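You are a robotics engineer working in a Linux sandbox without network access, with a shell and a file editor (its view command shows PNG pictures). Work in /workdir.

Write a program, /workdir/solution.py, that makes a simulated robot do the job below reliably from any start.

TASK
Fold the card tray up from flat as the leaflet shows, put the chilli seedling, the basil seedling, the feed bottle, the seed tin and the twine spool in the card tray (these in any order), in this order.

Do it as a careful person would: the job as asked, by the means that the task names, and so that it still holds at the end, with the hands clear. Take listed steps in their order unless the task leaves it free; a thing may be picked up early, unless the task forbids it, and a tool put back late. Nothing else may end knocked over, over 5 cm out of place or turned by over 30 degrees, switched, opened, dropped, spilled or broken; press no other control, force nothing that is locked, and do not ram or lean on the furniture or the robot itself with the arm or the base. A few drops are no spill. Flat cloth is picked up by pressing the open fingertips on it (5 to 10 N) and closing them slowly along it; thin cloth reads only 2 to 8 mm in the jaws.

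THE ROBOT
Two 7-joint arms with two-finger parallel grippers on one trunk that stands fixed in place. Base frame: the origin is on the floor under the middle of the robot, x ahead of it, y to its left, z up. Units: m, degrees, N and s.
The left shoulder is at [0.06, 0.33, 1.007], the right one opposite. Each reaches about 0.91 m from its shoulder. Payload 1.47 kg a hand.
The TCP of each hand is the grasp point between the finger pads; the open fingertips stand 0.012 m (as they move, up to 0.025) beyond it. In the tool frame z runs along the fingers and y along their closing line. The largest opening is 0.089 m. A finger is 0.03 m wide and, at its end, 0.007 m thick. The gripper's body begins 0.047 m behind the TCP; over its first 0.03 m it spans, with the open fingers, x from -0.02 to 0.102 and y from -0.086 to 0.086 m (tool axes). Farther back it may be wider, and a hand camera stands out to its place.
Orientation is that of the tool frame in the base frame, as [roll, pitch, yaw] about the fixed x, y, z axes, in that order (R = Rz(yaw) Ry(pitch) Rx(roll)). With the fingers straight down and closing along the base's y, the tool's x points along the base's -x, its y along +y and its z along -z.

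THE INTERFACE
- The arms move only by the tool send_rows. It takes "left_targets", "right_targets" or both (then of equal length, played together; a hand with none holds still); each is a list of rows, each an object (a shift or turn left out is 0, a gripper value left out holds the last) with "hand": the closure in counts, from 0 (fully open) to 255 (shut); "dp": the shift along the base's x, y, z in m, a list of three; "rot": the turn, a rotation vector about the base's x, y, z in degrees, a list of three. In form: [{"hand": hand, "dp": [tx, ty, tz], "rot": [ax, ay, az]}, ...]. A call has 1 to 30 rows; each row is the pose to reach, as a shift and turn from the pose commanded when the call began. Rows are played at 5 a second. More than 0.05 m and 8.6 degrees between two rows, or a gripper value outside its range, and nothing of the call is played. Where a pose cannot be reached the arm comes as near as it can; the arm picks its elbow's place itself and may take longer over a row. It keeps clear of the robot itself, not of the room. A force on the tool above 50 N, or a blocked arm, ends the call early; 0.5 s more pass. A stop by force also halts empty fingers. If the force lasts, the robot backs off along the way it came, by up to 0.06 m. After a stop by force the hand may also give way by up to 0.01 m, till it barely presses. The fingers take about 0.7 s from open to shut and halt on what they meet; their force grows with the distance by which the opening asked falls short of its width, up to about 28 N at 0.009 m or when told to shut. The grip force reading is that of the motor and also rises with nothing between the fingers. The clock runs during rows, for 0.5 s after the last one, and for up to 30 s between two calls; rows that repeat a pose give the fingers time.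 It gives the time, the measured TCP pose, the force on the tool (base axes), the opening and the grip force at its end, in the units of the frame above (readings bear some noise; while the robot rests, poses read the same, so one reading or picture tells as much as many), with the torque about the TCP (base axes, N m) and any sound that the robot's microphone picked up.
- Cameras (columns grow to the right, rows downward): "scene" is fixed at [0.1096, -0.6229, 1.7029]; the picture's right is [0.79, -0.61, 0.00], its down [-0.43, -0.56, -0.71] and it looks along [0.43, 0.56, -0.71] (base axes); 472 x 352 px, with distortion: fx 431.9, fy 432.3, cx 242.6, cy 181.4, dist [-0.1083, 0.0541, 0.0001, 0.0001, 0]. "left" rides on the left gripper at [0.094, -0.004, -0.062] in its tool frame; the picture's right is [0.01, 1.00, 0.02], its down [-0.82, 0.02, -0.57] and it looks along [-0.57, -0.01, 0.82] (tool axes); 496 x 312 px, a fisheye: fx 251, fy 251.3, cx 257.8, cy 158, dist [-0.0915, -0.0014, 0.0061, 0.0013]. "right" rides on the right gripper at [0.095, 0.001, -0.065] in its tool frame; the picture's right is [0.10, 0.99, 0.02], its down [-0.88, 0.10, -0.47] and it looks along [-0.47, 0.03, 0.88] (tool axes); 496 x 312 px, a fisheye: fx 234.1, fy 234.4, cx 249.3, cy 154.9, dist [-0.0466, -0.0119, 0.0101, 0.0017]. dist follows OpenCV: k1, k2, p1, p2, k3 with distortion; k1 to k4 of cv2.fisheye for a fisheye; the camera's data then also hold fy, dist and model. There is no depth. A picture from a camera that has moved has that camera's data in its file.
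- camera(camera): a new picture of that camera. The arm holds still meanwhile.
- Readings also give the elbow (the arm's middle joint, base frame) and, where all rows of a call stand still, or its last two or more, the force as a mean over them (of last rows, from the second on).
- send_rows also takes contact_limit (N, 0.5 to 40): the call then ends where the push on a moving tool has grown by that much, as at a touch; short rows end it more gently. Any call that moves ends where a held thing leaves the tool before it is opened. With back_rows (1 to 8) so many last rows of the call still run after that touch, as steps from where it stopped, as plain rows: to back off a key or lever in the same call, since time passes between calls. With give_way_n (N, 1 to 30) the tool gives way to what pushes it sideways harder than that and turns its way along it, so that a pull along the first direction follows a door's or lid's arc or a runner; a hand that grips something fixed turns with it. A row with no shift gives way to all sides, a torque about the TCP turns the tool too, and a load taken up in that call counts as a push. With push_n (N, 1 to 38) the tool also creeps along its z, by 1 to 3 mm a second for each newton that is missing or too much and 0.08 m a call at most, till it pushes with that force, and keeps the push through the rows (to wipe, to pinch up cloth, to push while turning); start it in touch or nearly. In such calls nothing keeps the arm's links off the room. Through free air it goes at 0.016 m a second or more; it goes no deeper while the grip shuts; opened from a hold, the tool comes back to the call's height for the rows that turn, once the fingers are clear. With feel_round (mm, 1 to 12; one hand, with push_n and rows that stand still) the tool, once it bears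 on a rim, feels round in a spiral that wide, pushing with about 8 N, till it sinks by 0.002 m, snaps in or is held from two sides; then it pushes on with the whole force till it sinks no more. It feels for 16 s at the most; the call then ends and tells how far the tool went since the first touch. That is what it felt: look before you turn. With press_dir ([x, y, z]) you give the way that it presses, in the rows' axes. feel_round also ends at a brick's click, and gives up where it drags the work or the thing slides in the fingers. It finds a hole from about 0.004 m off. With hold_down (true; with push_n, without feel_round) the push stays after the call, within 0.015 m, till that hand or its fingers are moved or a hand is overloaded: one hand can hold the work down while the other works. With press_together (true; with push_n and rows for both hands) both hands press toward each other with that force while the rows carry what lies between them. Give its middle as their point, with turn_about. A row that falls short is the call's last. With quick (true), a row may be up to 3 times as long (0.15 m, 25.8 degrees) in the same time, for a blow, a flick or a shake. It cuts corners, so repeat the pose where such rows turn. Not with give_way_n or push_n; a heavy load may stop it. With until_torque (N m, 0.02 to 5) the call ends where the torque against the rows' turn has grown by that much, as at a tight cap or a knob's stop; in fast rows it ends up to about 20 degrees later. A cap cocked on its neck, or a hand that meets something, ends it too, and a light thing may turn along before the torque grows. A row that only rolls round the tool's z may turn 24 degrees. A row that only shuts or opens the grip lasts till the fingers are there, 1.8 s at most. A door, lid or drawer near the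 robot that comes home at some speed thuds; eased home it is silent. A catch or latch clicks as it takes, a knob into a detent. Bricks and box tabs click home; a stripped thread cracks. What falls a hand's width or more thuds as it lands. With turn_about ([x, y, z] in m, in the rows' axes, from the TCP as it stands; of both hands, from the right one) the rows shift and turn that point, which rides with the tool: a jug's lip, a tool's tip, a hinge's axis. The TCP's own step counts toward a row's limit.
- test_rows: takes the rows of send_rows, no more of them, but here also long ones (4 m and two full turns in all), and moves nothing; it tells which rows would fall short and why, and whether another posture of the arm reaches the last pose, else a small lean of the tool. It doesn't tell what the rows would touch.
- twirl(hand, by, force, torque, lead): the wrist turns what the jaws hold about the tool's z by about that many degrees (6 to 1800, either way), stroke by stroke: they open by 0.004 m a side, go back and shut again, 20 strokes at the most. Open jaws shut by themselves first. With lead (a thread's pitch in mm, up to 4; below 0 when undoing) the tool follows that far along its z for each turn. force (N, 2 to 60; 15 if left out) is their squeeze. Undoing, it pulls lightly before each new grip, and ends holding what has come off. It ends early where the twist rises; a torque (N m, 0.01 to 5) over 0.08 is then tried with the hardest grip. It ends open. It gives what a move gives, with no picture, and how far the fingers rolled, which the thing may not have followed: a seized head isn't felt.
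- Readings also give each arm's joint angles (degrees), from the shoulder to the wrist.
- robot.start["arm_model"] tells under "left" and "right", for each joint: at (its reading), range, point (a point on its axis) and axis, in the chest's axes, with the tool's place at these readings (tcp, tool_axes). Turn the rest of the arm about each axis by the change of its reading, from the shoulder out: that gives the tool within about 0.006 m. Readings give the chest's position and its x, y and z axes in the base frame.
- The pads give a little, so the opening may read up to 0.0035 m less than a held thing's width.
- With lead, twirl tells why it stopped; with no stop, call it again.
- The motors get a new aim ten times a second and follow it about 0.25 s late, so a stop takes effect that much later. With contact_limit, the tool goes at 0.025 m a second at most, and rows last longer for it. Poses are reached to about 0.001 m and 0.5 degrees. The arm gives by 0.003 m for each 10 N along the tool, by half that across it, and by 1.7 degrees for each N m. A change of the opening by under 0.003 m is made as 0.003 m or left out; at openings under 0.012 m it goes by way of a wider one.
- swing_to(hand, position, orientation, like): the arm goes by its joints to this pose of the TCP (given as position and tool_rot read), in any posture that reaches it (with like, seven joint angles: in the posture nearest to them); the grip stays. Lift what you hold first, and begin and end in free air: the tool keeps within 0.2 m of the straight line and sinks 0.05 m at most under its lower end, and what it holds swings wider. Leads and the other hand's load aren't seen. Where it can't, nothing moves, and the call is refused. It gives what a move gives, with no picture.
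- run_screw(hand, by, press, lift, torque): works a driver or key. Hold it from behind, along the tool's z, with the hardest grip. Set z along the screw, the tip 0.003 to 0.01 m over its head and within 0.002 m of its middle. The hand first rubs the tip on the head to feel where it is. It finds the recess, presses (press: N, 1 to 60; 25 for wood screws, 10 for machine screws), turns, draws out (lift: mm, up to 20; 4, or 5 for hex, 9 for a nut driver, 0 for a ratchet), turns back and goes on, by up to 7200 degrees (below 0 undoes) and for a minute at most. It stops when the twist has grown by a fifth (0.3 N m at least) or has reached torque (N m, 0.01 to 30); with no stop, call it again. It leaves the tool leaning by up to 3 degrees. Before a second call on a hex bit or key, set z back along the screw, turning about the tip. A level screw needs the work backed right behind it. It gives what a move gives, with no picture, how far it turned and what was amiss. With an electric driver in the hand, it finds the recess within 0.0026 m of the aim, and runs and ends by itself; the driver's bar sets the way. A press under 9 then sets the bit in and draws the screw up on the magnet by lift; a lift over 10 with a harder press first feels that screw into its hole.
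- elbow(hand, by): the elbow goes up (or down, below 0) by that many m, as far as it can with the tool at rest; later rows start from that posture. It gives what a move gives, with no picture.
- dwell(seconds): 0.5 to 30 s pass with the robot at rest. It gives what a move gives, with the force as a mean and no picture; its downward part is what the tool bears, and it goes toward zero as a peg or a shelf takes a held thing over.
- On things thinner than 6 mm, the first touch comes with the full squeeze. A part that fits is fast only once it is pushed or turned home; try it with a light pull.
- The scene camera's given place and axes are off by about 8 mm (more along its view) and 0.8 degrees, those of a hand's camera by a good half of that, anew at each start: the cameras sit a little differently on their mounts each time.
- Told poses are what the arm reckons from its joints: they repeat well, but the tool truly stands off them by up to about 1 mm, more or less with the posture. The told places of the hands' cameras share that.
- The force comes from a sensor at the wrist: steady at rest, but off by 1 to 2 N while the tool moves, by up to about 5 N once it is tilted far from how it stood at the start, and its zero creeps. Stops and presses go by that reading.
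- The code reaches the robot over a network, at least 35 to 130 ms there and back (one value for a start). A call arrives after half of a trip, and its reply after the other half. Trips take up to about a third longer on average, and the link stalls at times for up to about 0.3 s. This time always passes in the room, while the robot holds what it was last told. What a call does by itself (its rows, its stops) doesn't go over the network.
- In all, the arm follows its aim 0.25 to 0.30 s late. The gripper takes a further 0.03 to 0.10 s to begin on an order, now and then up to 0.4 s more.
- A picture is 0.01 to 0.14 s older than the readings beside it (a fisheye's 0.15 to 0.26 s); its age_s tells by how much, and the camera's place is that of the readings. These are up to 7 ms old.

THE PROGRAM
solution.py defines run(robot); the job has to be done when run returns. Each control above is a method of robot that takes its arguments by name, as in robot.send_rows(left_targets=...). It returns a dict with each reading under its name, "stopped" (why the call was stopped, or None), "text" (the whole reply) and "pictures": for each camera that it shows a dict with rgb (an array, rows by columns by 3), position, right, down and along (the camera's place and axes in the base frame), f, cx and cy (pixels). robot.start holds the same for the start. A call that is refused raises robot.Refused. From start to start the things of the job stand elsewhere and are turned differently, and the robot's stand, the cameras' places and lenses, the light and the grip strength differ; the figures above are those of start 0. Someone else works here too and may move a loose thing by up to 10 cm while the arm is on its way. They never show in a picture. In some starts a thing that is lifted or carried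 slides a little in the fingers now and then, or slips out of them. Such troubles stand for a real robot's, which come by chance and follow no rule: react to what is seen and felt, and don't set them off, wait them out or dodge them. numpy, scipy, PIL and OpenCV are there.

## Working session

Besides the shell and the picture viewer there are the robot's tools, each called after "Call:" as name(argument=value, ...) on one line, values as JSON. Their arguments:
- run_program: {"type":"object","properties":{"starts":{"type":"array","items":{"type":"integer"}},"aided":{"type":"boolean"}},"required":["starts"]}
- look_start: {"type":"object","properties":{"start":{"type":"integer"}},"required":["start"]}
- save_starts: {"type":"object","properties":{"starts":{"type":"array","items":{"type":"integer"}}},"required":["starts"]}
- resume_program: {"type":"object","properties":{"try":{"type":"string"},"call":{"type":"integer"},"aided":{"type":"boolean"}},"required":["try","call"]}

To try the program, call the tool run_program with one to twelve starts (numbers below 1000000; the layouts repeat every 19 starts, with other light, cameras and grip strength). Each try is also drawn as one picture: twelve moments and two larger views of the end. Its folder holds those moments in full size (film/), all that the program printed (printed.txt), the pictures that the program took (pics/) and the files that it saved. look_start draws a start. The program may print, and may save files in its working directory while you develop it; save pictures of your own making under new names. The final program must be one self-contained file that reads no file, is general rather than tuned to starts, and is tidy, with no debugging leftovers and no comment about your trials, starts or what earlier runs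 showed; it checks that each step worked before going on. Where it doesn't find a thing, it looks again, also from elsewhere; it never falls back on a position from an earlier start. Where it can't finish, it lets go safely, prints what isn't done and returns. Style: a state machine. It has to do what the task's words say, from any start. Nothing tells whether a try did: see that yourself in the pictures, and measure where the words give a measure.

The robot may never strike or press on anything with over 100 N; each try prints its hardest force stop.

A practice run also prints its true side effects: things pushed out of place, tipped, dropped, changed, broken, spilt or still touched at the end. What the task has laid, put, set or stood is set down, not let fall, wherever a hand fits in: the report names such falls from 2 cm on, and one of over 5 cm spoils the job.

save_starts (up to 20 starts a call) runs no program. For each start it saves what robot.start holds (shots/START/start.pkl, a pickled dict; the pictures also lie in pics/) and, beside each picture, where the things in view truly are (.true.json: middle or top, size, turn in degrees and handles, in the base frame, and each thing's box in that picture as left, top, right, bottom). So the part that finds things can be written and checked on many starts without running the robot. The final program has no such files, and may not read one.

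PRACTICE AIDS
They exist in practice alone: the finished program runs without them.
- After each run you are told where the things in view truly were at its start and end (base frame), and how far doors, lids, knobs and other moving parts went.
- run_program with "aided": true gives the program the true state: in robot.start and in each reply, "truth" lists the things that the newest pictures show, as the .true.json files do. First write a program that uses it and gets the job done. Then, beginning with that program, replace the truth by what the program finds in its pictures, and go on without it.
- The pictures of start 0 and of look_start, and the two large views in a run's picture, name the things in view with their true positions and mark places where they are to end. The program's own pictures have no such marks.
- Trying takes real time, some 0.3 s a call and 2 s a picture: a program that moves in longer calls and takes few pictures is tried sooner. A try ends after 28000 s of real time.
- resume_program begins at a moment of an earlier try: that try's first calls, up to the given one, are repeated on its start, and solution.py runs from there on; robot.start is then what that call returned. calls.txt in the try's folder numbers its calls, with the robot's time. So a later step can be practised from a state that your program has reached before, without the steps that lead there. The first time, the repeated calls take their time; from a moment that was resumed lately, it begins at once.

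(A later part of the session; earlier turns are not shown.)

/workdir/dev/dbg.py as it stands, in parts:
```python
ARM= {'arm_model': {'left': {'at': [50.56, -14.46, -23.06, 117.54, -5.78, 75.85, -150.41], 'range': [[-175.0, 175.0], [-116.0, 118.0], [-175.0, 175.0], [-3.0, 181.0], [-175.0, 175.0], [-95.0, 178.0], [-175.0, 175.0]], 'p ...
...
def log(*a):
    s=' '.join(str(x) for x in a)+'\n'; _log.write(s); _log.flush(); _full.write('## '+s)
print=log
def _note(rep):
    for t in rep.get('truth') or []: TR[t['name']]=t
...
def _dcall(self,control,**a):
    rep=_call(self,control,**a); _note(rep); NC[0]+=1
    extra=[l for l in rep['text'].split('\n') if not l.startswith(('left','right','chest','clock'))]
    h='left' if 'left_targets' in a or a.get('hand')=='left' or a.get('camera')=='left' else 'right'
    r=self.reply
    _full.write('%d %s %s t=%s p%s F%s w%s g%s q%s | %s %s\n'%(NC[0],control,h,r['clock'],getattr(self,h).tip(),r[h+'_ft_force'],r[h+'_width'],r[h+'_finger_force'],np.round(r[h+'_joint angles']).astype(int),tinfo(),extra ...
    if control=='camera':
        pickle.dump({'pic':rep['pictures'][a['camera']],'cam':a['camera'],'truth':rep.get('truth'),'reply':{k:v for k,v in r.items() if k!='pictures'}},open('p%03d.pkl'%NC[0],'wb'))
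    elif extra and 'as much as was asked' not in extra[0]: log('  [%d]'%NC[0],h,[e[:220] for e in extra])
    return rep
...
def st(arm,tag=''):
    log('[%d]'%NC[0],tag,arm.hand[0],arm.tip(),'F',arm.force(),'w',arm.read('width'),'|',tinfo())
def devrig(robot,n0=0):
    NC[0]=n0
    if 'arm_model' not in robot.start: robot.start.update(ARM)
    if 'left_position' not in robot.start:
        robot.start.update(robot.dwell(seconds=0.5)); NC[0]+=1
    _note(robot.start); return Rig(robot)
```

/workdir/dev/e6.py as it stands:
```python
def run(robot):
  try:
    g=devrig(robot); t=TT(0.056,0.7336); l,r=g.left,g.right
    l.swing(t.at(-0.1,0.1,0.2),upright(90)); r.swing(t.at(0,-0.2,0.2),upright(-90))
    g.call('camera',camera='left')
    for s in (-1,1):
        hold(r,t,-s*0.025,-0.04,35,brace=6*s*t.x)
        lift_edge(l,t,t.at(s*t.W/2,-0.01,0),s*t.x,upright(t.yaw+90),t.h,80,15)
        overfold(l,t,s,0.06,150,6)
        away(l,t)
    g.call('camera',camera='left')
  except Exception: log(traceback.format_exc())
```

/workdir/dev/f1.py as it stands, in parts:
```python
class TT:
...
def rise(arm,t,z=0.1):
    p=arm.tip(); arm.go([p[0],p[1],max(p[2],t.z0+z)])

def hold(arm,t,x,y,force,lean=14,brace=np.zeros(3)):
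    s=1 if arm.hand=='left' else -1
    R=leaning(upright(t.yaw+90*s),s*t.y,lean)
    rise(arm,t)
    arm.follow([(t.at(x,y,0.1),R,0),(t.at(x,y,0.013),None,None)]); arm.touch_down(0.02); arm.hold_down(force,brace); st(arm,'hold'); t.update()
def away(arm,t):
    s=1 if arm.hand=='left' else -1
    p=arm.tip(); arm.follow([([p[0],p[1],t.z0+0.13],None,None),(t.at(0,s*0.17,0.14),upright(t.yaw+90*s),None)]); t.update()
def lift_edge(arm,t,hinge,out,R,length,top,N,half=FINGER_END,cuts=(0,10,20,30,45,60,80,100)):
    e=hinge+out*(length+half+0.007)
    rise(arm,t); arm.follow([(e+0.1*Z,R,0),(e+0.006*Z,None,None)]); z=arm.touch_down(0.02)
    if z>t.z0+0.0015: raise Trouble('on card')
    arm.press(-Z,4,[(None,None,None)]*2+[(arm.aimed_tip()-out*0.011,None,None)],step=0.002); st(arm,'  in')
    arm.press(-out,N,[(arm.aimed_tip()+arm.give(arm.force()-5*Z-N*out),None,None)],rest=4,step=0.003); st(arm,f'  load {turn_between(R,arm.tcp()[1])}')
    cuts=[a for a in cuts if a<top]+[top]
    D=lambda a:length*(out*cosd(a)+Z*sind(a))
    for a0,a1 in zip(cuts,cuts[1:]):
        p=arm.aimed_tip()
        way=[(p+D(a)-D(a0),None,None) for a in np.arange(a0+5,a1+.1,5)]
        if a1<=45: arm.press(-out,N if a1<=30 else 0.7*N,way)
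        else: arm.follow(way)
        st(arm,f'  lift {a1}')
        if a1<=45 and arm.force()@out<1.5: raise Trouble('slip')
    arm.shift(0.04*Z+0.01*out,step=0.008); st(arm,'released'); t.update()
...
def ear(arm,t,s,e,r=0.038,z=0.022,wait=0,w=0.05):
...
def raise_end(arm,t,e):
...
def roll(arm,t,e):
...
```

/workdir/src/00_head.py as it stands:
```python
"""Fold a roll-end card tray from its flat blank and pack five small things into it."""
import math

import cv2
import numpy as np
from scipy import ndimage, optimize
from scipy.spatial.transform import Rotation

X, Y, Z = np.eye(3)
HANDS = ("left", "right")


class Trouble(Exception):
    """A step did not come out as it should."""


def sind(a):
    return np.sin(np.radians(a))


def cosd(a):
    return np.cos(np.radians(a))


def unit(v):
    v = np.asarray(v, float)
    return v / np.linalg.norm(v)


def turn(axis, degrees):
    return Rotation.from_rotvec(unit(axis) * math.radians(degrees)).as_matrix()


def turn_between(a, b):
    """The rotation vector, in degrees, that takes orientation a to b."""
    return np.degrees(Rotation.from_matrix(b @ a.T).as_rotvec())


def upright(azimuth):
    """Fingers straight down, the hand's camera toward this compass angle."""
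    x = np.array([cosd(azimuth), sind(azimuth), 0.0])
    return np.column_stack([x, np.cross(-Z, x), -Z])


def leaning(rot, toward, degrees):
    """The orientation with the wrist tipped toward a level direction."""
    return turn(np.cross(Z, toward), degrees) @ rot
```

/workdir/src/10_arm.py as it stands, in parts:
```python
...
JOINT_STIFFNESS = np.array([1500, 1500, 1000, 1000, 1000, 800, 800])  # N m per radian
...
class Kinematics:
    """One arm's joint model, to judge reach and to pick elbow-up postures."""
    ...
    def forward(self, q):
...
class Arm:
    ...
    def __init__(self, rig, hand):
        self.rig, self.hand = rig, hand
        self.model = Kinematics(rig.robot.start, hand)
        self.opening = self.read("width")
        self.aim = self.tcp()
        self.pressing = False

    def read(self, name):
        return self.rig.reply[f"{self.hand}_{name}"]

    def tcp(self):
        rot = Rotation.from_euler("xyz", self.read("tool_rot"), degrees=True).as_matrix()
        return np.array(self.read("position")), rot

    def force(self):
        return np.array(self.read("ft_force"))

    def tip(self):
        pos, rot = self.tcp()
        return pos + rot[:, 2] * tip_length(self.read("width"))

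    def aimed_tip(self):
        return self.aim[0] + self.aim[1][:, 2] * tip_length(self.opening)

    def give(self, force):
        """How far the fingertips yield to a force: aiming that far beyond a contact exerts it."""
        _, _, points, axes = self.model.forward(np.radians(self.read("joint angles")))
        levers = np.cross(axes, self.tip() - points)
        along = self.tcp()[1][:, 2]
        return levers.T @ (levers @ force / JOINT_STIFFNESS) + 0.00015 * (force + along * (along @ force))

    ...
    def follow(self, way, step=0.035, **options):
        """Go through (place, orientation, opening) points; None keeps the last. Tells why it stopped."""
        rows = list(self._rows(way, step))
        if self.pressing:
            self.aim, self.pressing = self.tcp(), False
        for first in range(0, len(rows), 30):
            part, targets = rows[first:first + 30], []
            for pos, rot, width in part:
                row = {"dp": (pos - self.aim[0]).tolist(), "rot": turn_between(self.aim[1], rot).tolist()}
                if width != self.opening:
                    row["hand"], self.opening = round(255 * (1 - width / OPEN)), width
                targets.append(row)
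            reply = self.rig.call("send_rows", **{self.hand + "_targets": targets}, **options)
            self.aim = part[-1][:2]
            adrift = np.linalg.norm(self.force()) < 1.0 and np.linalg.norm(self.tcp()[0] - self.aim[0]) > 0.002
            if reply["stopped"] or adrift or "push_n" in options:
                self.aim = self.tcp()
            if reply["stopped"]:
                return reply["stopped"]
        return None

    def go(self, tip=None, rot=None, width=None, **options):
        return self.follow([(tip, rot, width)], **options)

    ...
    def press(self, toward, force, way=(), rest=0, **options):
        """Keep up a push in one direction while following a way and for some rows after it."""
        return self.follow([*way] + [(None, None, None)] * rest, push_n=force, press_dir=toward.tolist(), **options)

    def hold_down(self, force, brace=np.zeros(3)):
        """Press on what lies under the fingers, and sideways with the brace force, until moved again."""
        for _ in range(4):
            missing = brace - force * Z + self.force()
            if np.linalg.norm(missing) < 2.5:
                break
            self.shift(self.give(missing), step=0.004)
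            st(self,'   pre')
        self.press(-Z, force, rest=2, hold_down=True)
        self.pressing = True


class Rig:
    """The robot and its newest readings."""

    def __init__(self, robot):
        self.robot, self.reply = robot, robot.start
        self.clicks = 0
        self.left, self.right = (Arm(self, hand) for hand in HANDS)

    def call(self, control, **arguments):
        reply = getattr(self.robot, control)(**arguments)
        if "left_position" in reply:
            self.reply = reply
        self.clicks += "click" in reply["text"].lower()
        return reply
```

Call:
run_program(starts=[8], aided=true)

```text
start 8: the program ran to its end; ended at 39 s after 20 calls; force stops 0; side effects: order tray is still touched; picture: runs/016_start8/film.png
truly, at the start (base frame, m): card tray middle [0.506, 0.206, 0.735], turned -90.0 degrees; chilli seedling middle [0.479, -0.139, 0.779], turned 141.0 degrees; card tray inside top [0.51, 0.206, 0.737], turned -90.0 degrees; basil seedling middle [0.512, -0.209, 0.779], turned 135.0 degrees; feed bottle middle [0.617, -0.101, 0.781], turned -22.0 degrees; seed tin middle [0.547, -0.115, 0.762], turned 144.0 degrees; twine spool middle [0.586, -0.198, 0.765], turned -144.0 degrees; card tray front wall middle [0.405, 0.205, 0.735], turned to 0.0 degrees (shut 90.0, open 0.0); parts board middle [0.548, -0.161, 0.738], turned -81.0 degrees; card tray left front ear middle [0.405, 0.34, 0.735], turned to 0.0 degrees (shut 90.0, open 0.0); card tray right front ear middle [0.407, 0.071, 0.735], turned to 0.0 degrees (shut 90.0, open 0.0); card tray right inner wall middle [0.507, 0.011, 0.735], turned to 0.0 degrees (shut 90.0, open 0.0); card tray left outer wall middle [0.505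, 0.34, 0.735], turned to 0.0 degrees (shut 90.0, open 0.0); card tray right outer wall middle [0.507, 0.073, 0.735], turned to 0.0 degrees (shut 90.0, open 0.0); card tray right wall top middle [0.507, 0.041, 0.735], turned to 0.0 degrees (shut 90.0, open 0.0); card tray left wall top middle [0.505, 0.371, 0.735], turned to 0.0 degrees (shut 90.0, open 0.0)
truly, at the end (base frame, m): card tray middle [0.507, 0.206, 0.735], turned -90.0 degrees; chilli seedling middle [0.479, -0.139, 0.779], turned 141.0 degrees; card tray inside top [0.511, 0.206, 0.737], turned -90.0 degrees; basil seedling middle [0.512, -0.209, 0.779], turned 135.0 degrees; feed bottle middle [0.617, -0.101, 0.781], turned -22.0 degrees; seed tin middle [0.547, -0.115, 0.762], turned 144.0 degrees; twine spool middle [0.586, -0.198, 0.765], turned -144.0 degrees; card tray front wall middle [0.406, 0.206, 0.741], turned to 12.4 degrees (shut 90.0, open 0.0); card tray right outer wall middle [0.507, 0.073, 0.735], turned to 0.0 degrees (shut 90.0, open 0.0); card tray back wall middle [0.607, 0.207, 0.735], turned to 0.0 degrees (shut 90.0, open 0.0); card tray right back ear middle [0.606, 0.072, 0.735], turned to 0.0 degrees (shut 90.0, open 0.0); card tray right wall top middle [0.507, 0.042, 0.735], turned to -0.0 degrees (shut 90.0, open 0.0); card tray right front ear middle [0.408, 0.072, 0.741], turned to 0.0 degrees (shut 90.0, open 0.0); card tray right inner wall middle [0.507, 0.011, 0.735], turned to -0.0 degrees (shut 90.0, open 0.0); card tray left front ear middle [0.408, 0.341, 0.741], turned to 0.0 degrees (shut 90.0, open 0.0); card tray left outer wall middle [0.506, 0.34, 0.735], turned to 0.0 degrees (shut 90.0, open 0.0)
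truly, parts that move: card tray front wall turns from 90 (shut) to 0 (open) degrees: 0 at the start, 0 to 26.6 on the way, 12.4 at the end; card tray left front ear turns from 90 (shut) to 0 (open) degrees: 0 at the start, 0 to 0 on the way, 0 at the end; card tray right front ear turns from 90 (shut) to 0 (open) degrees: 0 at the start, 0 to 0 on the way, 0 at the end; card tray right inner wall turns from 90 (shut) to 0 (open) degrees: 0 at the start, 0 to 0 on the way, -0 at the end; card tray left outer wall turns from 90 (shut) to 0 (open) degrees: 0 at the start, 0 to 0 on the way, 0 at the end; card tray right outer wall turns from 90 (shut) to 0 (open) degrees: 0 at the start, 0 to 0 on the way, 0 at the end; card tray right wall top turns from 90 (shut) to 0 (open) degrees: 0 at the start, 0 to 0 on the way, -0 at the end; card tray left wall top turns from 90 (shut) to 0 (open) degrees: 0 at the start, 0 to 0 on the way, 0 at the end
```

```bash
cd /workdir && cut -c1-200 $(dev/L)/log.txt
```

```text
[7]    pre r [0.5308 0.1669 0.7389] F [ 1.5 -2.3 30.4] w 0.0 |  [0.506, 0.206, 0.735] -90.0 t0
  [8] right ['stops so far: 1', 'stopped in row 2 (right hand): the arm was blocked; the commanded pose is now the measured one']
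[8]    pre r [0.5301 0.1666 0.7399] F [ 0.1 -0.2  1.1] w 0.0 |  [0.505, 0.206, 0.735] -90.0 t0
  [9] right ['stops so far: 1']
[9]    pre r [0.5309 0.167  0.7394] F [ 2.1 -2.1 32.1] w 0.0 |  [0.506, 0.206, 0.735] -90.0 t0
  [10] right ['stops so far: 1']
[10]    pre r [0.5309 0.167  0.7393] F [ 4.4 -1.8 35.5] w 0.0 |  [0.506, 0.206, 0.735] -90.0 t0
  [11] right ['stops so far: 1']
[11] hold r [0.5308 0.167  0.7393] F [ 4.4 -1.7 35.6] w 0.0 |  [0.506, 0.206, 0.735] -90.0 t0
  [12] left ['stops so far: 1']
  [13] left ['stops so far: 1']
  [14] left ['stops so far: 1', "stopped in row 6 (left hand): the force on the tool changed by as much as was asked; the commanded pose now lies on the row's line, as far along as the tool got"]
  [15] left ['stops so far: 1']
[15]   in l [0.3717 0.1961 0.7334] F [-9.4 -0.7  7.1] w 0.0 |  [0.506, 0.206, 0.735] -90.0 t0
  [16] left ['stops so far: 1']
[16]   load [ 0.1042  1.1996 -0.3989] l [0.3725 0.196  0.7334] F [-15.1   1.3   7.3] w 0.0 |  [0.506, 0.206, 0.735] -90.0 t0
  [17] left ['stops so far: 1']
[17]   lift 10 l [0.3732 0.1966 0.7403] F [-12.3   0.6  -1.2] w 0.0 | fw=7 [0.506, 0.206, 0.735] -90.0 t0
  [18] left ['stops so far: 1']
[18]   lift 20 l [0.3754 0.1971 0.7493] F [-13.6   0.   -1.7] w 0.0 | fw=16 [0.506, 0.206, 0.735] -90.0 t0
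  [19] left ['stops so far: 1']
[19]   lift 30 l [0.3795 0.197  0.7583] F [-14.3   0.5   1.3] w 0.0 | fw=27 [0.507, 0.206, 0.735] -90.0 t0
  [20] left ['stops so far: 1']
[20]   lift 45 l [0.393  0.195  0.7739] F [-0.1 -0.2 -0.4] w 0.0 | fw=12 [0.507, 0.206, 0.735] -90.0 t0
Traceback (most recent call last):
  File "solution.py", line 349, in run
    lift_edge(l,t,t.at(s*t.W/2,-0.01,0),s*t.x,upright(t.yaw+90),t.h,80,15)
    ~~~~~~~~~^^^^^^^^^^^^^^^^^^^^^^^^^^^^^^^^^^^^^^^^^^^^^^^^^^^^^^^^^^^^^
  File "solution.py", line 294, in lift_edge
    if a1<=45 and arm.force()@out<1.5: raise Trouble('slip')
                                       ^^^^^^^^^^^^^^^^^^^^^
<run_path>.Trouble: slip
```

```bash
cd /workdir && python3 - <<'E'
s=open('src/10_arm.py').read()
s=s.replace('''            adrift = np.linalg.norm(self.force()) < 1.0 and np.linalg.norm(self.tcp()[0] - self.aim[0]) > 0.002
            if reply["stopped"] or adrift or "push_n" in options:
                self.aim = self.tcp()
''','''            pos, rot = self.tcp()
            if reply["stopped"] or "push_n" in options:
                self.aim, self.crept = (pos - self.give(self.force()), rot), True
            elif np.linalg.norm(self.force()) < 1.0 and (self.crept or np.linalg.norm(pos - self.aim[0]) > 0.002):
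                self.aim, self.crept = (pos, rot), False
''')
s=s.replace("        self.pressing = False\n\n    def read","        self.pressing = self.crept = False\n\n    def read")
i=s.index("        for _ in range(4):\n            missing"); j=s.index("        self.pressing = True")
s=s[:i]+'''        for _ in range(3):
            missing = brace - force * Z + self.force()
            if np.linalg.norm(missing) < 2.5:
                break
            self.press(-Z, force, [(self.aimed_tip() + self.give(missing) * [1, 1, 0.5], None, None)], rest=3, step=0.004)
            st(self,'   pre')
        self.press(-Z, force, rest=1, hold_down=True)
'''+s[j:]
open('src/10_arm.py','w').write(s)
s=open('dev/f1.py').read()
s=s.replace("cuts=(0,10,20,30,45,60,80,100)","cuts=(0,20,40,60,80,100)")
s=s.replace('''        if a1<=45: arm.press(-out,N if a1<=30 else 0.7*N,way)
        else: arm.follow(way)
''','''        arm.press(-unit(D(a0 and a0+8)),N,way)
''').replace("if a1<=45 and arm.force()@out<1.5","if a1<=20 and arm.force()@out<1.5")
open('dev/f1.py','w').write(s)
s=open('dev/dbg.py').read()
s=s.replace("('left','right','chest','clock')","('left','right','chest','clock','stops so far')")
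open('dev/dbg.py','w').write(s)
E
dev/mk dev/f1.py dev/e6.py
```

```text
(no output)
```

Call:
run_program(starts=[8], aided=true)

```text
start 8: the program ran to its end; ended at 108 s after 49 calls; force stops 0; side effects: order tray is still touched; picture: runs/017_start8/film.png
truly, at the start (base frame, m): card tray middle [0.506, 0.206, 0.735], turned -90.0 degrees; chilli seedling middle [0.479, -0.139, 0.779], turned 141.0 degrees; card tray inside top [0.51, 0.206, 0.737], turned -90.0 degrees; basil seedling middle [0.512, -0.209, 0.779], turned 135.0 degrees; feed bottle middle [0.617, -0.101, 0.781], turned -22.0 degrees; seed tin middle [0.547, -0.115, 0.762], turned 144.0 degrees; twine spool middle [0.586, -0.198, 0.765], turned -144.0 degrees; card tray front wall middle [0.405, 0.205, 0.735], turned to 0.0 degrees (shut 90.0, open 0.0); parts board middle [0.548, -0.161, 0.738], turned -81.0 degrees; card tray left front ear middle [0.405, 0.34, 0.735], turned to 0.0 degrees (shut 90.0, open 0.0); card tray right front ear middle [0.407, 0.071, 0.735], turned to 0.0 degrees (shut 90.0, open 0.0); card tray right inner wall middle [0.507, 0.011, 0.735], turned to 0.0 degrees (shut 90.0, open 0.0); card tray left outer wall middle [0.505, 0.34, 0.735], turned to 0.0 degrees (shut 90.0, open 0.0); card tray right outer wall middle [0.507, 0.073, 0.735], turned to 0.0 degrees (shut 90.0, open 0.0); card tray right wall top middle [0.507, 0.041, 0.735], turned to 0.0 degrees (shut 90.0, open 0.0); card tray left wall top middle [0.505, 0.371, 0.735], turned to 0.0 degrees (shut 90.0, open 0.0)
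truly, at the end (base frame, m): card tray middle [0.495, 0.201, 0.735], turned -91.0 degrees; chilli seedling middle [0.479, -0.139, 0.779], turned 141.0 degrees; card tray inside top [0.5, 0.201, 0.737], turned -91.0 degrees; basil seedling middle [0.512, -0.209, 0.779], turned 135.0 degrees; feed bottle middle [0.617, -0.101, 0.781], turned -22.0 degrees; seed tin middle [0.547, -0.115, 0.762], turned 144.0 degrees; twine spool middle [0.586, -0.198, 0.765], turned -144.0 degrees; card tray front wall middle [0.42, 0.202, 0.763], turned to 84.1 degrees (shut 90.0, open 0.0); card tray back wall middle [0.572, 0.2, 0.763], turned to 81.8 degrees (shut 90.0, open 0.0); card tray right outer wall middle [0.494, 0.067, 0.735], turned to 0.0 degrees (shut 90.0, open 0.0); card tray right front ear middle [0.413, 0.068, 0.761], turned to -8.7 degrees (shut 90.0, open 0.0); card tray right wall top middle [0.493, 0.036, 0.735], turned to -0.0 degrees (shut 90.0, open 0.0); card tray right back ear middle [0.571, 0.065, 0.762], turned to -1.1 degrees (shut 90.0, open 0.0); card tray right inner wall middle [0.493, 0.005, 0.735], turned to -0.0 degrees (shut 90.0, open 0.0); card tray left back ear middle [0.575, 0.334, 0.762], turned to -1.1 degrees (shut 90.0, open 0.0); card tray left wall top middle [0.498, 0.365, 0.735], turned to -0.0 degrees (shut 90.0, open 0.0)
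truly, parts that move: card tray front wall turns from 90 (shut) to 0 (open) degrees: 0 at the start, 0 to 144.1 on the way, 84.1 at the end; card tray left front ear turns from 90 (shut) to 0 (open) degrees: 0 at the start, -21.8 to 0 on the way, -8.7 at the end; card tray right front ear turns from 90 (shut) to 0 (open) degrees: 0 at the start, -21.8 to 0 on the way, -8.7 at the end; card tray right inner wall turns from 90 (shut) to 0 (open) degrees: 0 at the start, 0 to 0 on the way, -0 at the end; card tray left outer wall turns from 90 (shut) to 0 (open) degrees: 0 at the start, 0 to 0.1 on the way, 0 at the end; card tray right outer wall turns from 90 (shut) to 0 (open) degrees: 0 at the start, 0 to 0.1 on the way, 0 at the end; card tray right wall top turns from 90 (shut) to 0 (open) degrees: 0 at the start, 0 to 0 on the way, -0 at the end; card tray left wall top turns from 90 (shut) to 0 (open) degrees: 0 at the start, 0 to 0 on the way, -0 at the end
```

```bash
cd /workdir && cut -c1-200 $(dev/L)/log.txt
```

```text
[7]    pre r [0.5311 0.1665 0.7389] F [ 0.3 -4.5 35.7] w 0.0 |  [0.506, 0.206, 0.735] -90.0 t0
  [8] right ['stopped in row 4 (right hand): the arm was blocked; the commanded pose is now the measured one']
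[8]    pre r [0.5309 0.1662 0.7401] F [-0.3 -0.5  1.3] w 0.0 |  [0.506, 0.206, 0.735] -90.0 t0
[9]    pre r [0.5318 0.1667 0.7393] F [ 0.7 -3.4 35. ] w 0.0 |  [0.506, 0.207, 0.735] -89.0 t0
[10] hold r [0.5318 0.1667 0.7393] F [ 0.6 -3.3 35.1] w 0.0 |  [0.506, 0.207, 0.735] -89.0 t0
[14]   in l [0.3722 0.195  0.7333] F [-8.1 -0.8  6.4] w 0.0 |  [0.506, 0.207, 0.735] -89.0 t0
[15]   load [ 0.0807  1.3013 -0.2989] l [0.3729 0.195  0.7334] F [-14.7   1.7   7.6] w 0.0 |  [0.506, 0.207, 0.735] -89.0 t0
[16]   lift 20 l [0.3771 0.1961 0.7492] F [-11.4   1.9  -2.3] w 0.0 | fw=16 [0.508, 0.207, 0.735] -90.0 t0
[17]   lift 40 l [0.3876 0.1964 0.7671] F [-16.7   2.    6.4] w 0.0 | fw=37 [0.509, 0.207, 0.735] -90.0 t0
[18]   lift 60 l [0.4087 0.1961 0.7841] F [-8.   3.5  7.4] w 0.0 | fw=66 [0.509, 0.207, 0.735] -90.0 t0
[19]   lift 80 l [0.4304 0.1963 0.7894] F [-4.   2.2  7.3] w 0.0 | fw=89 [0.509, 0.207, 0.735] -90.0 t0
[20] released l [0.4206 0.1951 0.8273] F [ 0.1  0.1 -0.4] w 0.0 | fw=43 [0.509, 0.207, 0.735] -90.0 t0
[23] over 150 l [0.4635 0.2671 0.7599] F [-9.6  1.1  8.4] w 0.0 | fw=143 lfe=-15 rfe=-15 [0.509, 0.207, 0.735] -90.0 t0
[24]   held l [0.4645 0.2671 0.7591] F [-7.9  0.7  6.8] w 0.0 | fw=144 lfe=-22 rfe=-22 [0.509, 0.207, 0.735] -90.0 t0
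[25]   free l [0.3968 0.2669 0.7731] F [-0.1  0.2 -0.2] w 0.0 | fw=84 lfe=-9 rfe=-9 [0.509, 0.207, 0.735] -90.0 t0
[30]    pre r [0.4842 0.1668 0.7389] F [-7.2 -2.7 34.4] w 0.0 | fw=84 lfe=-9 rfe=-9 [0.495, 0.2, 0.735] -91.0 t0
[31]    pre r [0.4843 0.1667 0.7389] F [-7.  -1.5 35. ] w 0.0 | fw=84 lfe=-9 rfe=-9 [0.495, 0.2, 0.735] -91.0 t0
[32] hold r [0.4843 0.1667 0.7389] F [-6.9 -1.6 35. ] w 0.0 | fw=84 lfe=-9 rfe=-9 [0.496, 0.2, 0.735] -91.0 t0
[36]   in l [0.6303 0.1878 0.7334] F [ 4.6 -0.3  3.6] w 0.0 | fw=84 lfe=-9 rfe=-9 [0.496, 0.2, 0.735] -91.0 t0
[37]   load [-0.1195 -1.3985  0.4012] l [0.6289 0.1878 0.7335] F [14.2  0.9  4. ] w 0.0 | fw=84 lfe=-9 rfe=-9 [0.496, 0.2, 0.735] -91.0 t0
[38]   lift 20 l [0.6259 0.1882 0.7499] F [15.5 -0.3 -0.7] w 0.0 | bw=17 fw=84 lfe=-9 rfe=-9 [0.495, 0.201, 0.735] -91.0 t0
[39]   lift 40 l [0.615  0.1884 0.7696] F [12.9  0.9  5.2] w 0.0 | bw=41 fw=84 lfe=-9 rfe=-9 [0.495, 0.201, 0.735] -91.0 t0
[40]   lift 60 l [0.5988 0.1885 0.7822] F [10.7  1.3 10.1] w 0.0 | bw=63 fw=84 lfe=-9 rfe=-9 [0.495, 0.201, 0.735] -91.0 t0
[41]   lift 80 l [0.5742 0.1884 0.7825] F [3.4 0.9 6. ] w 0.0 | bw=93 fw=84 lfe=-9 rfe=-9 [0.495, 0.201, 0.735] -91.0 t0
[42] released l [0.5801 0.1875 0.8176] F [-0.1  0.   0. ] w 0.0 | bw=46 fw=84 lfe=-9 rfe=-9 [0.495, 0.201, 0.735] -91.0 t0
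[45] over 150 l [0.5433 0.26   0.764 ] F [4.6 1.  6.8] w 0.0 | bw=138 fw=84 lbe=-6 lfe=-9 rbe=-6 rfe=-9 [0.495, 0.201, 0.735] -91.0 t0
[46]   held l [0.5424 0.2601 0.7631] F [3.9 0.9 6.6] w 0.0 | bw=140 fw=84 lbe=-10 lfe=-9 rbe=-10 rfe=-9 [0.495, 0.201, 0.735] -91.0 t0
[47]   free l [0.6083 0.2592 0.7737] F [ 0.   0.  -0.3] w 0.0 | bw=82 fw=84 lfe=-9 rfe=-9 [0.495, 0.201, 0.735] -91.0 t0
```

```bash
cd /workdir && grep -E "^(5|6|7|8|9|10|26|27|28|29|30) " $(dev/L)/full.txt | cut -c1-220
```

```text
5 send_rows right t=15.1 p[0.5309 0.1661 0.747 ] F[0.2, -0.1, 0.1] w0.0 g21.5 q[ 40  48   5  83  10  40 126] |  [0.506, 0.206, 0.735] -90.0 t0 []
6 send_rows right t=16.9 p[0.5311 0.1663 0.7393] F[0.1, -0.1, 0.7] w0.0 g21.1 q[ 40  49   5  82  10  40 126] |  [0.506, 0.206, 0.735] -90.0 t0 ["stopped in row 6 (right hand): the force on the tool changed by as much as 
7 send_rows right t=19.2 p[0.5311 0.1665 0.7389] F[0.3, -4.5, 35.7] w0.0 g20.9 q[ 40  48   5  85  10  36 126] |  [0.506, 0.206, 0.735] -90.0 t0 []
8 send_rows right t=21.1 p[0.5309 0.1662 0.7401] F[-0.3, -0.5, 1.3] w0.0 g21.4 q[ 40  47   5  87  10  34 126] |  [0.506, 0.206, 0.735] -90.0 t0 ['stopped in row 4 (right hand): the arm was blocked; the commanded pose is 
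9 send_rows right t=23.4 p[0.5318 0.1667 0.7393] F[0.7, -3.4, 35.0] w0.0 g21.1 q[ 41  46   5  89  10  30 125] |  [0.506, 0.207, 0.735] -89.0 t0 []
10 send_rows right t=24.2 p[0.5318 0.1667 0.7393] F[0.6, -3.3, 35.1] w0.0 g21.1 q[ 41  46   5  89  10  30 125] |  [0.506, 0.207, 0.735] -89.0 t0 []
26 send_rows left t=60.6 p[0.5089 0.3769 0.8735] F[0.0, 0.1, -0.1] w0.0 g21.7 q[ -5   2  -1 127   0  51  84] | fw=84 lfe=-9 rfe=-9 [0.509, 0.207, 0.735] -90.0 t0 []
27 send_rows right t=62.1 p[0.5192 0.1608 0.8031] F[0.1, 0.4, 0.0] w0.0 g21.0 q[ 41  38   4  90  11  39 126] | fw=84 lfe=-9 rfe=-9 [0.495, 0.2, 0.735] -91.0 t0 []
28 send_rows right t=63.9 p[0.4838 0.1666 0.7462] F[0.2, -0.1, 0.1] w0.0 g21.3 q[ 43  42   5  94  12  35 127] | fw=84 lfe=-9 rfe=-9 [0.495, 0.2, 0.735] -91.0 t0 []
29 send_rows right t=65.5 p[0.4839 0.1669 0.7393] F[0.2, -0.1, 0.9] w0.0 g20.7 q[ 43  43   5  93  12  34 127] | fw=84 lfe=-9 rfe=-9 [0.495, 0.2, 0.735] -91.0 t0 ["stopped in row 5 (right hand): the force on the tool chan
30 send_rows right t=67.6 p[0.4842 0.1668 0.7389] F[-7.2, -2.7, 34.4] w0.0 g20.9 q[ 43  43   5  95  12  32 126] | fw=84 lfe=-9 rfe=-9 [0.495, 0.2, 0.735] -91.0 t0 []
```

View /workdir/runs/017_start8/film.png

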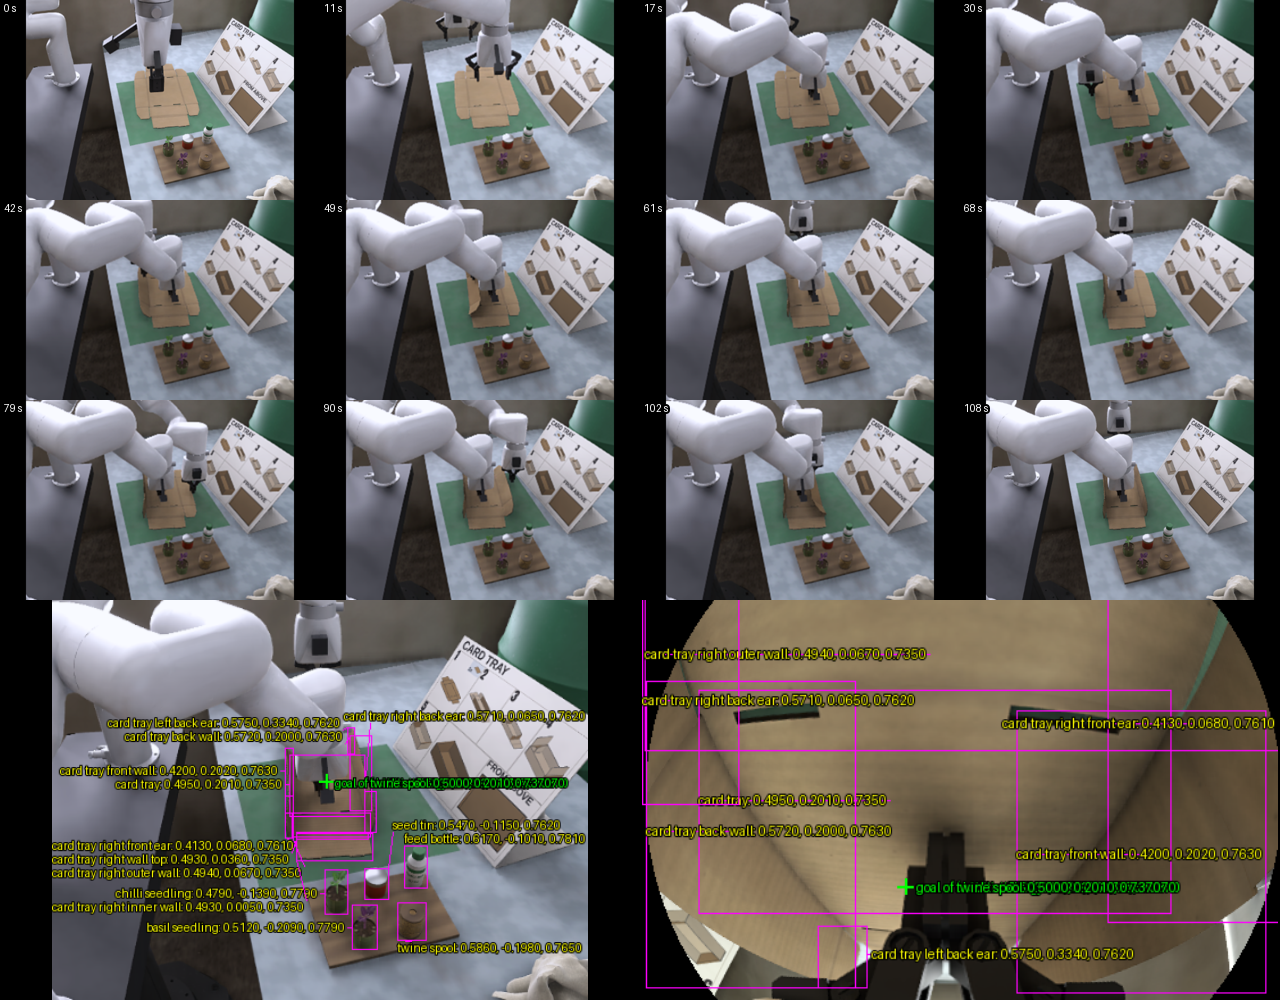

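```bash
cd /workdir && cat > /tmp/a.py <<'E'
exec(open('src/00_head.py').read()); exec(open('src/10_arm.py').read())
exec(open('dev/dbg.py').read().split('\n')[0])
np.set_printoptions(precision=4,suppress=True)
k=Kinematics(ARM,'right')
q=np.radians([41,46,5,89,10,30,125]); p,R,pts,ax=k.forward(q); tip=p+R[:,2]*0.025
lev=np.cross(ax,tip-pts); F=np.array([0.6,-3.3,35.1])
print(tip,lev.T@(lev@F/JOINT_STIFFNESS), 0.00015*(F+R[:,2]*(R[:,2]@F)), np.degrees(lev@F/JOINT_STIFFNESS))
E
python3 /tmp/a.py; python3 - <<'E'
import pickle
d=pickle.load(open('/workdir/runs/017_start8/p049.pkl','rb'));print(d['reply']['text'][:1500])
E
```

```text
[0.5318 0.173  0.746 ] [0.0097 0.007  0.0181] [-0.0004 -0.002   0.0102] [-0.071  -0.9029 -0.0034 -0.8459  0.0141 -0.3259 -0.    ]
clock: 107.5
left_position: [0.4977, 0.3707, 0.8982]
left_tool_rot: [179.8, 0.1, 88.7]
left_ft_force: [0.0, 0.1, 0.4]
left_ft_torque: [-0.01, 0.01, -0.01]
left_width: 0.0
left_finger_force: 22.0
left_joint angles: [-0.8, -0.7, -4.6, 129.8, 0.1, 50.7, 83.2]
left_elbow: [0.109, 0.3349, 1.3011]
right_position: [0.484, 0.1602, 0.763]
right_tool_rot: [-178.7, 15.2, -89.3]
right_ft_force: [-5.0, 0.7, 33.8]
right_still pressing with: 35
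right_ft_torque: [-0.29, 0.14, -0.04]
right_width: 0.0
right_finger_force: 21.2
right_joint angles: [43.0, 42.4, 5.0, 95.3, 12.2, 31.2, 126.0]
right_elbow: [0.23, -0.1661, 1.1879]
left joints allow a turn about the tool's z of: [250.0, -90.0]
chest position: [-0.0006, 0.0, 1.007]
chest axes: [[1.0, 0.0, 0.0007], [0.0, 1.0, 0.0002], [-0.0007, -0.0002, 1.0]]
stops so far: 1
```

```bash
cd /workdir && python3 - <<'E'
s=open('src/10_arm.py').read()
s=s.replace('''        if self.pressing:
            self.aim, self.pressing = self.tcp(), False
''','')
i=s.index('            pos, rot = self.tcp()\n            if reply["stopped"] or'); j=s.index("        return None\n\n    def go")
s=s[:i]+'''            if reply["stopped"]:
                self.aim = self.tcp()
                return reply["stopped"]
            self._reckon(options.get("press_dir"))
'''+s[j:]
s=s.replace('''    def go(self, tip''','''    def _reckon(self, pressed):
        """Keep track of the aim, which the robot moves by itself while it presses."""
        if pressed:
            creep = (self.tip() - self.give(self.force()) - self.aimed_tip()) @ pressed
            self.aim, self.crept = (self.aim[0] + creep * np.array(pressed), self.aim[1]), True
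        elif np.linalg.norm(self.force()) < 1.0 and (self.crept or np.linalg.norm(self.tcp()[0] - self.aim[0]) > 0.002):
            self.aim, self.crept = self.tcp(), False

    def go(self, tip''')
s=s.replace("self.pressing = self.crept = False","self.crept = False")
i=s.index("        for _ in range(3):\n            missing"); j=s.index("class Rig")
s=s[:i]+'''        lead = self.give(brace - force * Z) * [1.2, 1.2, 0.6]
        self.press(-Z, force, [(self.aimed_tip() + lead, None, None)], rest=4, step=0.004, hold_down=True)

    def relax(self):
        """Take the load off the fingers without dragging what they bear on."""
        if np.linalg.norm(self.force()) > 2.5:
            self.go(self.tip(), step=0.008)


'''+s[j:]
open('src/10_arm.py','w').write(s)
s=open('dev/f1.py').read()
s=s.replace("    p=arm.tip(); arm.go([p[0],p[1],max","    arm.relax(); p=arm.tip(); arm.go([p[0],p[1],max").replace("    p=arm.tip(); arm.follow([([p[0],p[1],t.z0+0.13]","    arm.relax(); p=arm.tip(); arm.follow([([p[0],p[1],t.z0+0.13]")
open('dev/f1.py','w').write(s)
s=open('dev/dbg.py').read()
s=s.replace("    _note(robot.start); return Rig(robot)","""    _note(robot.start); g=Rig(robot)
    for a in (g.left,g.right):
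        if np.linalg.norm(a.force())>2: a.aim=(a.aim[0]-a.give(a.force()),a.aim[1]); a.crept=True
    return g""")
open('dev/dbg.py','w').write(s)
E
cat > dev/e8.py <<'E'
def run(robot):
  try:
    g=devrig(robot,49); l,r=g.left,g.right
    g.call('camera',camera='left'); t=TT(0.056,0.7336)
    hold(r,t,0,-0.04,15)
    for s in (-1,1): ear(l,t,s,1)
    away(l,t); away(r,t); g.call('camera',camera='left'); hold(l,t,0,0.03,22,10)
    for s in (-1,1): ear(r,t,s,-1)
    g.call('camera',camera='right')
    raise_end(r,t,-1)
    roll(r,t,-1)
    away(r,t); away(l,t); g.call('camera',camera='left')
  except Exception: log(traceback.format_exc())
E
dev/mk dev/f1.py dev/e8.py
```

```text
(no output)
```

Call:
resume_program(try="017_start8", call=49, aided=true)

```text
start 8: the program ran to its end; ended at 248 s after 73 calls; force stops 0; side effects: none; picture: runs/018_start8/film.png
truly, at the start (base frame, m): card tray middle [0.506, 0.206, 0.735], turned -90.0 degrees; chilli seedling middle [0.479, -0.139, 0.779], turned 141.0 degrees; card tray inside top [0.51, 0.206, 0.737], turned -90.0 degrees; basil seedling middle [0.512, -0.209, 0.779], turned 135.0 degrees; feed bottle middle [0.617, -0.101, 0.781], turned -22.0 degrees; seed tin middle [0.547, -0.115, 0.762], turned 144.0 degrees; twine spool middle [0.586, -0.198, 0.765], turned -144.0 degrees; card tray front wall middle [0.405, 0.205, 0.735], turned to 0.0 degrees (shut 90.0, open 0.0); parts board middle [0.548, -0.161, 0.738], turned -81.0 degrees; card tray left front ear middle [0.405, 0.34, 0.735], turned to 0.0 degrees (shut 90.0, open 0.0); card tray right front ear middle [0.407, 0.071, 0.735], turned to 0.0 degrees (shut 90.0, open 0.0); card tray right inner wall middle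 [0.507, 0.011, 0.735], turned to 0.0 degrees (shut 90.0, open 0.0); card tray left outer wall middle [0.505, 0.34, 0.735], turned to 0.0 degrees (shut 90.0, open 0.0); card tray right outer wall middle [0.507, 0.073, 0.735], turned to 0.0 degrees (shut 90.0, open 0.0); card tray right wall top middle [0.507, 0.041, 0.735], turned to 0.0 degrees (shut 90.0, open 0.0); card tray left wall top middle [0.505, 0.371, 0.735], turned to 0.0 degrees (shut 90.0, open 0.0)
truly, at the end (base frame, m): card tray middle [0.471, 0.187, 0.735], turned -80.0 degrees; chilli seedling middle [0.479, -0.139, 0.779], turned 141.0 degrees; card tray inside top [0.475, 0.188, 0.737], turned -80.0 degrees; basil seedling middle [0.512, -0.209, 0.779], turned 135.0 degrees; feed bottle middle [0.617, -0.101, 0.781], turned -22.0 degrees; seed tin middle [0.547, -0.115, 0.762], turned 144.0 degrees; twine spool middle [0.586, -0.198, 0.765], turned -144.0 degrees; card tray right inner wall middle [0.49, 0.07, 0.8], turned to 70.1 degrees (shut 90.0, open 0.0); card tray right wall top middle [0.494, 0.048, 0.782], turned to 26.6 degrees (shut 90.0, open 0.0); card tray right outer wall middle [0.491, 0.066, 0.757], turned to 51.2 degrees (shut 90.0, open 0.0); card tray right back ear middle [0.532, 0.093, 0.766], turned to 88.1 degrees (shut 90.0, open 0.0); card tray right front ear middle [0.445, 0.078, 0.765], turned to 88.1 degrees (shut 90.0, open 0.0); card tray left front ear middle [0.41, 0.28, 0.765], turned to 91.2 degrees (shut 90.0, open 0.0); card tray left back ear middle [0.517, 0.331, 0.763], turned to 12.6 degrees (shut 90.0, open 0.0); card tray left wall top middle [0.443, 0.35, 0.736], turned to 0.2 degrees (shut 90.0, open 0.0); card tray left inner wall middle [0.438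, 0.38, 0.737], turned to 1.0 degrees (shut 90.0, open 0.0)
truly, parts that move: card tray front wall turns from 90 (shut) to 0 (open) degrees: 0 at the start, 0 to 144.1 on the way, 83.4 at the end; card tray left front ear turns from 90 (shut) to 0 (open) degrees: 0 at the start, -21.8 to 172 on the way, 91.2 at the end; card tray right front ear turns from 90 (shut) to 0 (open) degrees: 0 at the start, -21.8 to 172 on the way, 88.1 at the end; card tray right inner wall turns from 90 (shut) to 0 (open) degrees: 0 at the start, 0 to 123.4 on the way, 70.1 at the end; card tray left outer wall turns from 90 (shut) to 0 (open) degrees: 0 at the start, -2.1 to 0.4 on the way, 0.4 at the end; card tray right outer wall turns from 90 (shut) to 0 (open) degrees: 0 at the start, 0 to 90.6 on the way, 51.2 at the end; card tray right wall top turns from 90 (shut) to 0 (open) degrees: 0 at the start, 0 to 55.9 on the way, 26.6 at the end; card tray left wall top turns from 90 (shut) to 0 (open) degrees: 0 at the start, 0 to 1.7 on the way, 0.2 at the end
```

```bash
cd /workdir && cut -c1-200 $(dev/L)/log.txt
```

```text
[55] hold r [0.4941 0.1616 0.739 ] F [ 1.5  1.6 14.4] w 0.0 | bw=82 fw=84 lfe=-9 rfe=-9 [0.496, 0.201, 0.735] -91.0 t0
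[58] ear 140 l [0.43   0.2855 0.7556] F [0.6 0.6 0. ] w 0.0495 | bw=82 fw=84 lfe=142 rfe=-9 [0.499, 0.199, 0.735] -93.0 t0
[59]   pinch l [0.4288 0.2688 0.7557] F [ 3.5 -0.9  0.1] w 0.0099 | bw=82 fw=89 lfe=172 rfe=-9 [0.497, 0.199, 0.735] -92.0 t0
[60]   free l [0.4345 0.315  0.8156] F [-0.2 -0.1 -0.1] w 0.0495 | bw=82 fw=81 lfe=92 rfe=-9 [0.497, 0.199, 0.735] -92.0 t0
[63] ear 140 l [0.5672 0.2827 0.7567] F [3.4 2.8 1.3] w 0.0495 | bw=100 fw=81 lbe=20 lfe=92 low=-2 lwt=2 rfe=-9 [0.477, 0.182, 0.736] -82.0 t0
[64]   pinch l [0.5675 0.2636 0.7554] F [0.4 0.3 0. ] w 0.0073 | bw=82 fw=81 lbe=12 lfe=91 lwt=2 rfe=-9 [0.477, 0.183, 0.735] -82.0 t0
[65]   free l [0.5622 0.3102 0.8156] F [ 0.2  0.2 -0.3] w 0.0502 | bw=82 fw=81 lbe=13 lfe=91 lwt=2 rfe=-9 [0.473, 0.185, 0.735] -79.0 t0
[73] hold l [0.4668 0.2142 0.7385] F [ 0.5 -0.3 21.7] w 0.0 | bw=82 fw=81 lbe=13 lfe=91 rfe=-9 [0.473, 0.185, 0.735] -79.0 t0
[76] ear 140 r [0.4238 0.0914 0.7555] F [ 0.7 -0.5  0.6] w 0.0495 | bw=82 fw=85 lbe=13 lfe=91 rfe=138 [0.473, 0.185, 0.735] -79.0 t0
[77]   pinch r [0.4177 0.107  0.7547] F [0.  0.7 0.2] w 0.0106 | bw=82 fw=90 lbe=13 lfe=91 rfe=172 [0.473, 0.185, 0.735] -79.0 t0
[78]   free r [0.4333 0.0624 0.8156] F [ 0.   0.  -0.1] w 0.0502 | bw=82 fw=82 lbe=13 lfe=91 rfe=91 [0.473, 0.185, 0.735] -79.0 t0
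[81] ear 140 r [0.5546 0.1163 0.7551] F [-0.5 -0.3  0.7] w 0.0502 | bw=79 fw=82 lbe=13 lfe=91 rbe=144 rfe=91 [0.466, 0.188, 0.735] -82.0 t0
[82]   pinch r [0.5514 0.1335 0.7548] F [-4.4 -0.9  2.4] w 0.0106 | bw=88 fw=82 lbe=13 lfe=91 rbe=172 rfe=91 [0.47, 0.188, 0.735] -80.0 t0
[83]   free r [0.5562 0.0861 0.8149] F [0.4 0.  0.2] w 0.0495 | bw=79 fw=82 lbe=13 lfe=91 rbe=92 rfe=91 [0.47, 0.188, 0.735] -80.0 t0
[88]   in r [ 0.5111 -0.0366  0.7329] F [-0.7 -8.   5.7] w 0.0 | bw=79 fw=82 lbe=13 lfe=91 rbe=92 rfe=91 [0.47, 0.188, 0.735] -80.0 t0
[89]   load [-0.4758 -0.1832 -0.5004] r [ 0.511  -0.0364  0.7329] F [  1.3 -11.    5.9] w 0.0 | bw=79 fw=82 lbe=13 lfe=91 rbe=92 rfe=91 [0.47, 0.188, 0.735] -80.0 t0
[90]   lift 20 r [ 0.5104 -0.0334  0.7507] F [  2.9 -10.2   1.7] w 0.0 | bw=79 fw=82 lbe=13 lfe=91 rbe=92 rfe=91 riw=8 rwt=8 [0.47, 0.188, 0.735] -80.0 t0
[91]   lift 40 r [ 0.5085 -0.0216  0.7701] F [  0.9 -10.2   5.6] w 0.0 | bw=79 fw=82 lbe=13 lfe=91 rbe=92 rfe=91 riw=27 rwt=16 [0.47, 0.188, 0.735] -80.0 t0
[92]   lift 60 r [ 0.5051 -0.0015  0.7846] F [ 1.4 -4.5  5.3] w 0.0 | bw=79 fw=82 lbe=13 lfe=91 rbe=92 rfe=91 riw=56 rwt=14 [0.47, 0.188, 0.735] -80.0 t0
[93]   lift 80 r [0.5012 0.0202 0.7882] F [ 2.  -1.6  4.9] w 0.0 | bw=79 fw=82 lbe=13 lfe=91 rbe=92 rfe=91 riw=81 rwt=13 [0.47, 0.188, 0.735] -80.0 t0
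[94]   lift 100 r [0.4956 0.0402 0.779 ] F [ 0.6 -1.4  1.6] w 0.0 | bw=79 fw=82 lbe=13 lfe=91 rbe=92 rfe=91 riw=107 row=2 rwt=12 [0.47, 0.188, 0.735] -80.0 t0
[95] released r [0.4967 0.0311 0.8181] F [0.  0.1 0.1] w 0.0 | bw=79 fw=82 lbe=13 lfe=91 rbe=92 rfe=91 riw=53 rwt=3 [0.47, 0.188, 0.735] -80.0 t0
[97] pinched r [0.5    0.0231 0.7668] F [ 0.6 -5.1  0.7] w 0.0026 | bw=79 fw=82 lbe=13 lfe=91 rbe=92 rfe=91 riw=79 row=4 rwt=8 [0.47, 0.188, 0.735] -80.0 t0
[98]   raise 30 r [0.4982 0.0322 0.7956] F [ 2.4 -2.8 -0.7] w 0.0026 | bw=79 fw=82 lbe=13 lfe=91 rbe=92 rfe=91 riw=53 row=32 rwt=6 [0.47, 0.188, 0.735] -80.0 t0
[99]   raise 60 r [0.4943 0.0537 0.8164] F [ 2.4 -1.9 -1.2] w 0.0033 | bw=79 fw=82 lbe=13 lfe=91 rbe=92 rfe=91 riw=28 row=60 rwt=2 [0.47, 0.188, 0.735] -80.0 t0
[100]   raise 90 r [0.4896 0.0824 0.8246] F [ 2.  -2.1 -1.1] w 0.0033 | bw=79 fw=82 lbe=13 lfe=91 rbe=92 rfe=91 riw=2 row=88 [0.47, 0.188, 0.735] -80.0 t0
[103]   free r [0.4939 0.0546 0.8739] F [0.2 0.4 0.5] w 0.0502 | bw=79 fw=82 lbe=13 lfe=91 rbe=92 rfe=91 riw=36 row=41 rwt=4 [0.47, 0.188, 0.735] -80.0 t0
[105] behind r [ 0.5066 -0.0148  0.7885] F [ 0.2 -0.1  0.4] w 0.0 | bw=79 fw=82 lbe=13 lfe=91 rbe=92 rfe=91 riw=36 row=41 rwt=4 [0.47, 0.188, 0.735] -80.0 t0
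[106]  up r [0.4902 0.0738 0.8251] F [ 0.2 -0.6  0.7] w 0.0 | bw=79 fw=82 lbe=13 lfe=91 rbe=92 rfe=91 riw=43 row=69 rwt=5 [0.47, 0.188, 0.735] -80.0 t0
[107]  over r [0.4903 0.074  0.808 ] F [-0.1 -0.7  1.2] w 0.0554 | bw=79 fw=82 lbe=13 lfe=91 rbe=92 rfe=91 riw=61 row=75 rwt=8 [0.47, 0.188, 0.735] -80.0 t0
[108]  down r [0.4886 0.0871 0.7908] F [ 0.6 -0.4  1.9] w 0.0554 | bw=79 fw=82 lbe=13 lfe=91 rbe=92 rfe=91 riw=81 row=80 rwt=11 [0.47, 0.188, 0.735] -80.0 t0
[109]  A r [0.4849 0.1062 0.7866] F [0.8 0.1 2. ] w 0.0554 | bw=79 fw=82 lbe=13 lfe=91 rbe=92 rfe=91 riw=78 row=90 rwt=11 [0.47, 0.188, 0.735] -80.0 t0
[111]  B r [0.4846 0.1029 0.7713] F [-0.3 -0.1  2.4] w 0.0449 | bw=79 fw=82 lbe=13 lfe=91 rbe=92 rfe=91 riw=106 row=90 rwt=13 [0.47, 0.188, 0.735] -80.0 t0
[112]  C r [0.4867 0.0994 0.7651] F [-2.9 -2.3 12.5] w 0.0347 | bw=79 fw=82 lbe=13 lfe=91 rbe=90 rfe=91 riw=117 row=90 rwt=19 [0.47, 0.188, 0.735] -80.0 t0
[113]  D r [0.4877 0.0963 0.7611] F [-4.6  1.2 17.8] w 0.0287 | bw=80 fw=82 lbe=13 lfe=91 rbe=90 rfe=90 riw=118 row=90 rwt=28 [0.47, 0.188, 0.735] -80.0 t0
[114]  E r [0.488  0.0927 0.7556] F [-0.6  6.4  8.5] w 0.0215 | bw=82 fw=82 lbe=13 lfe=91 rbe=90 rfe=90 riw=119 row=90 rwt=41 [0.47, 0.188, 0.735] -80.0 t0
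[115]  F r [0.4888 0.0871 0.7513] F [-2.5 -1.   7.1] w 0.0096 | bw=83 fw=83 lbe=13 lfe=91 rbe=90 rfe=90 riw=123 row=91 rwt=55 [0.47, 0.188, 0.735] -80.0 t0
[117]  open r [0.4873 0.0863 0.7491] F [0.1 1.6 0.9] w 0.0307 | bw=83 fw=83 lbe=13 lfe=91 rbe=90 rfe=90 riw=118 row=90 rwt=47 [0.47, 0.188, 0.735] -80.0 t0
[118]  free r [0.4872 0.0856 0.8634] F [ 0.3 -0.1  0.4] w 0.0304 | bw=82 fw=83 lbe=13 lfe=91 rbe=88 rfe=88 riw=70 row=90 rwt=27 [0.471, 0.187, 0.735] -80.0 t0
```

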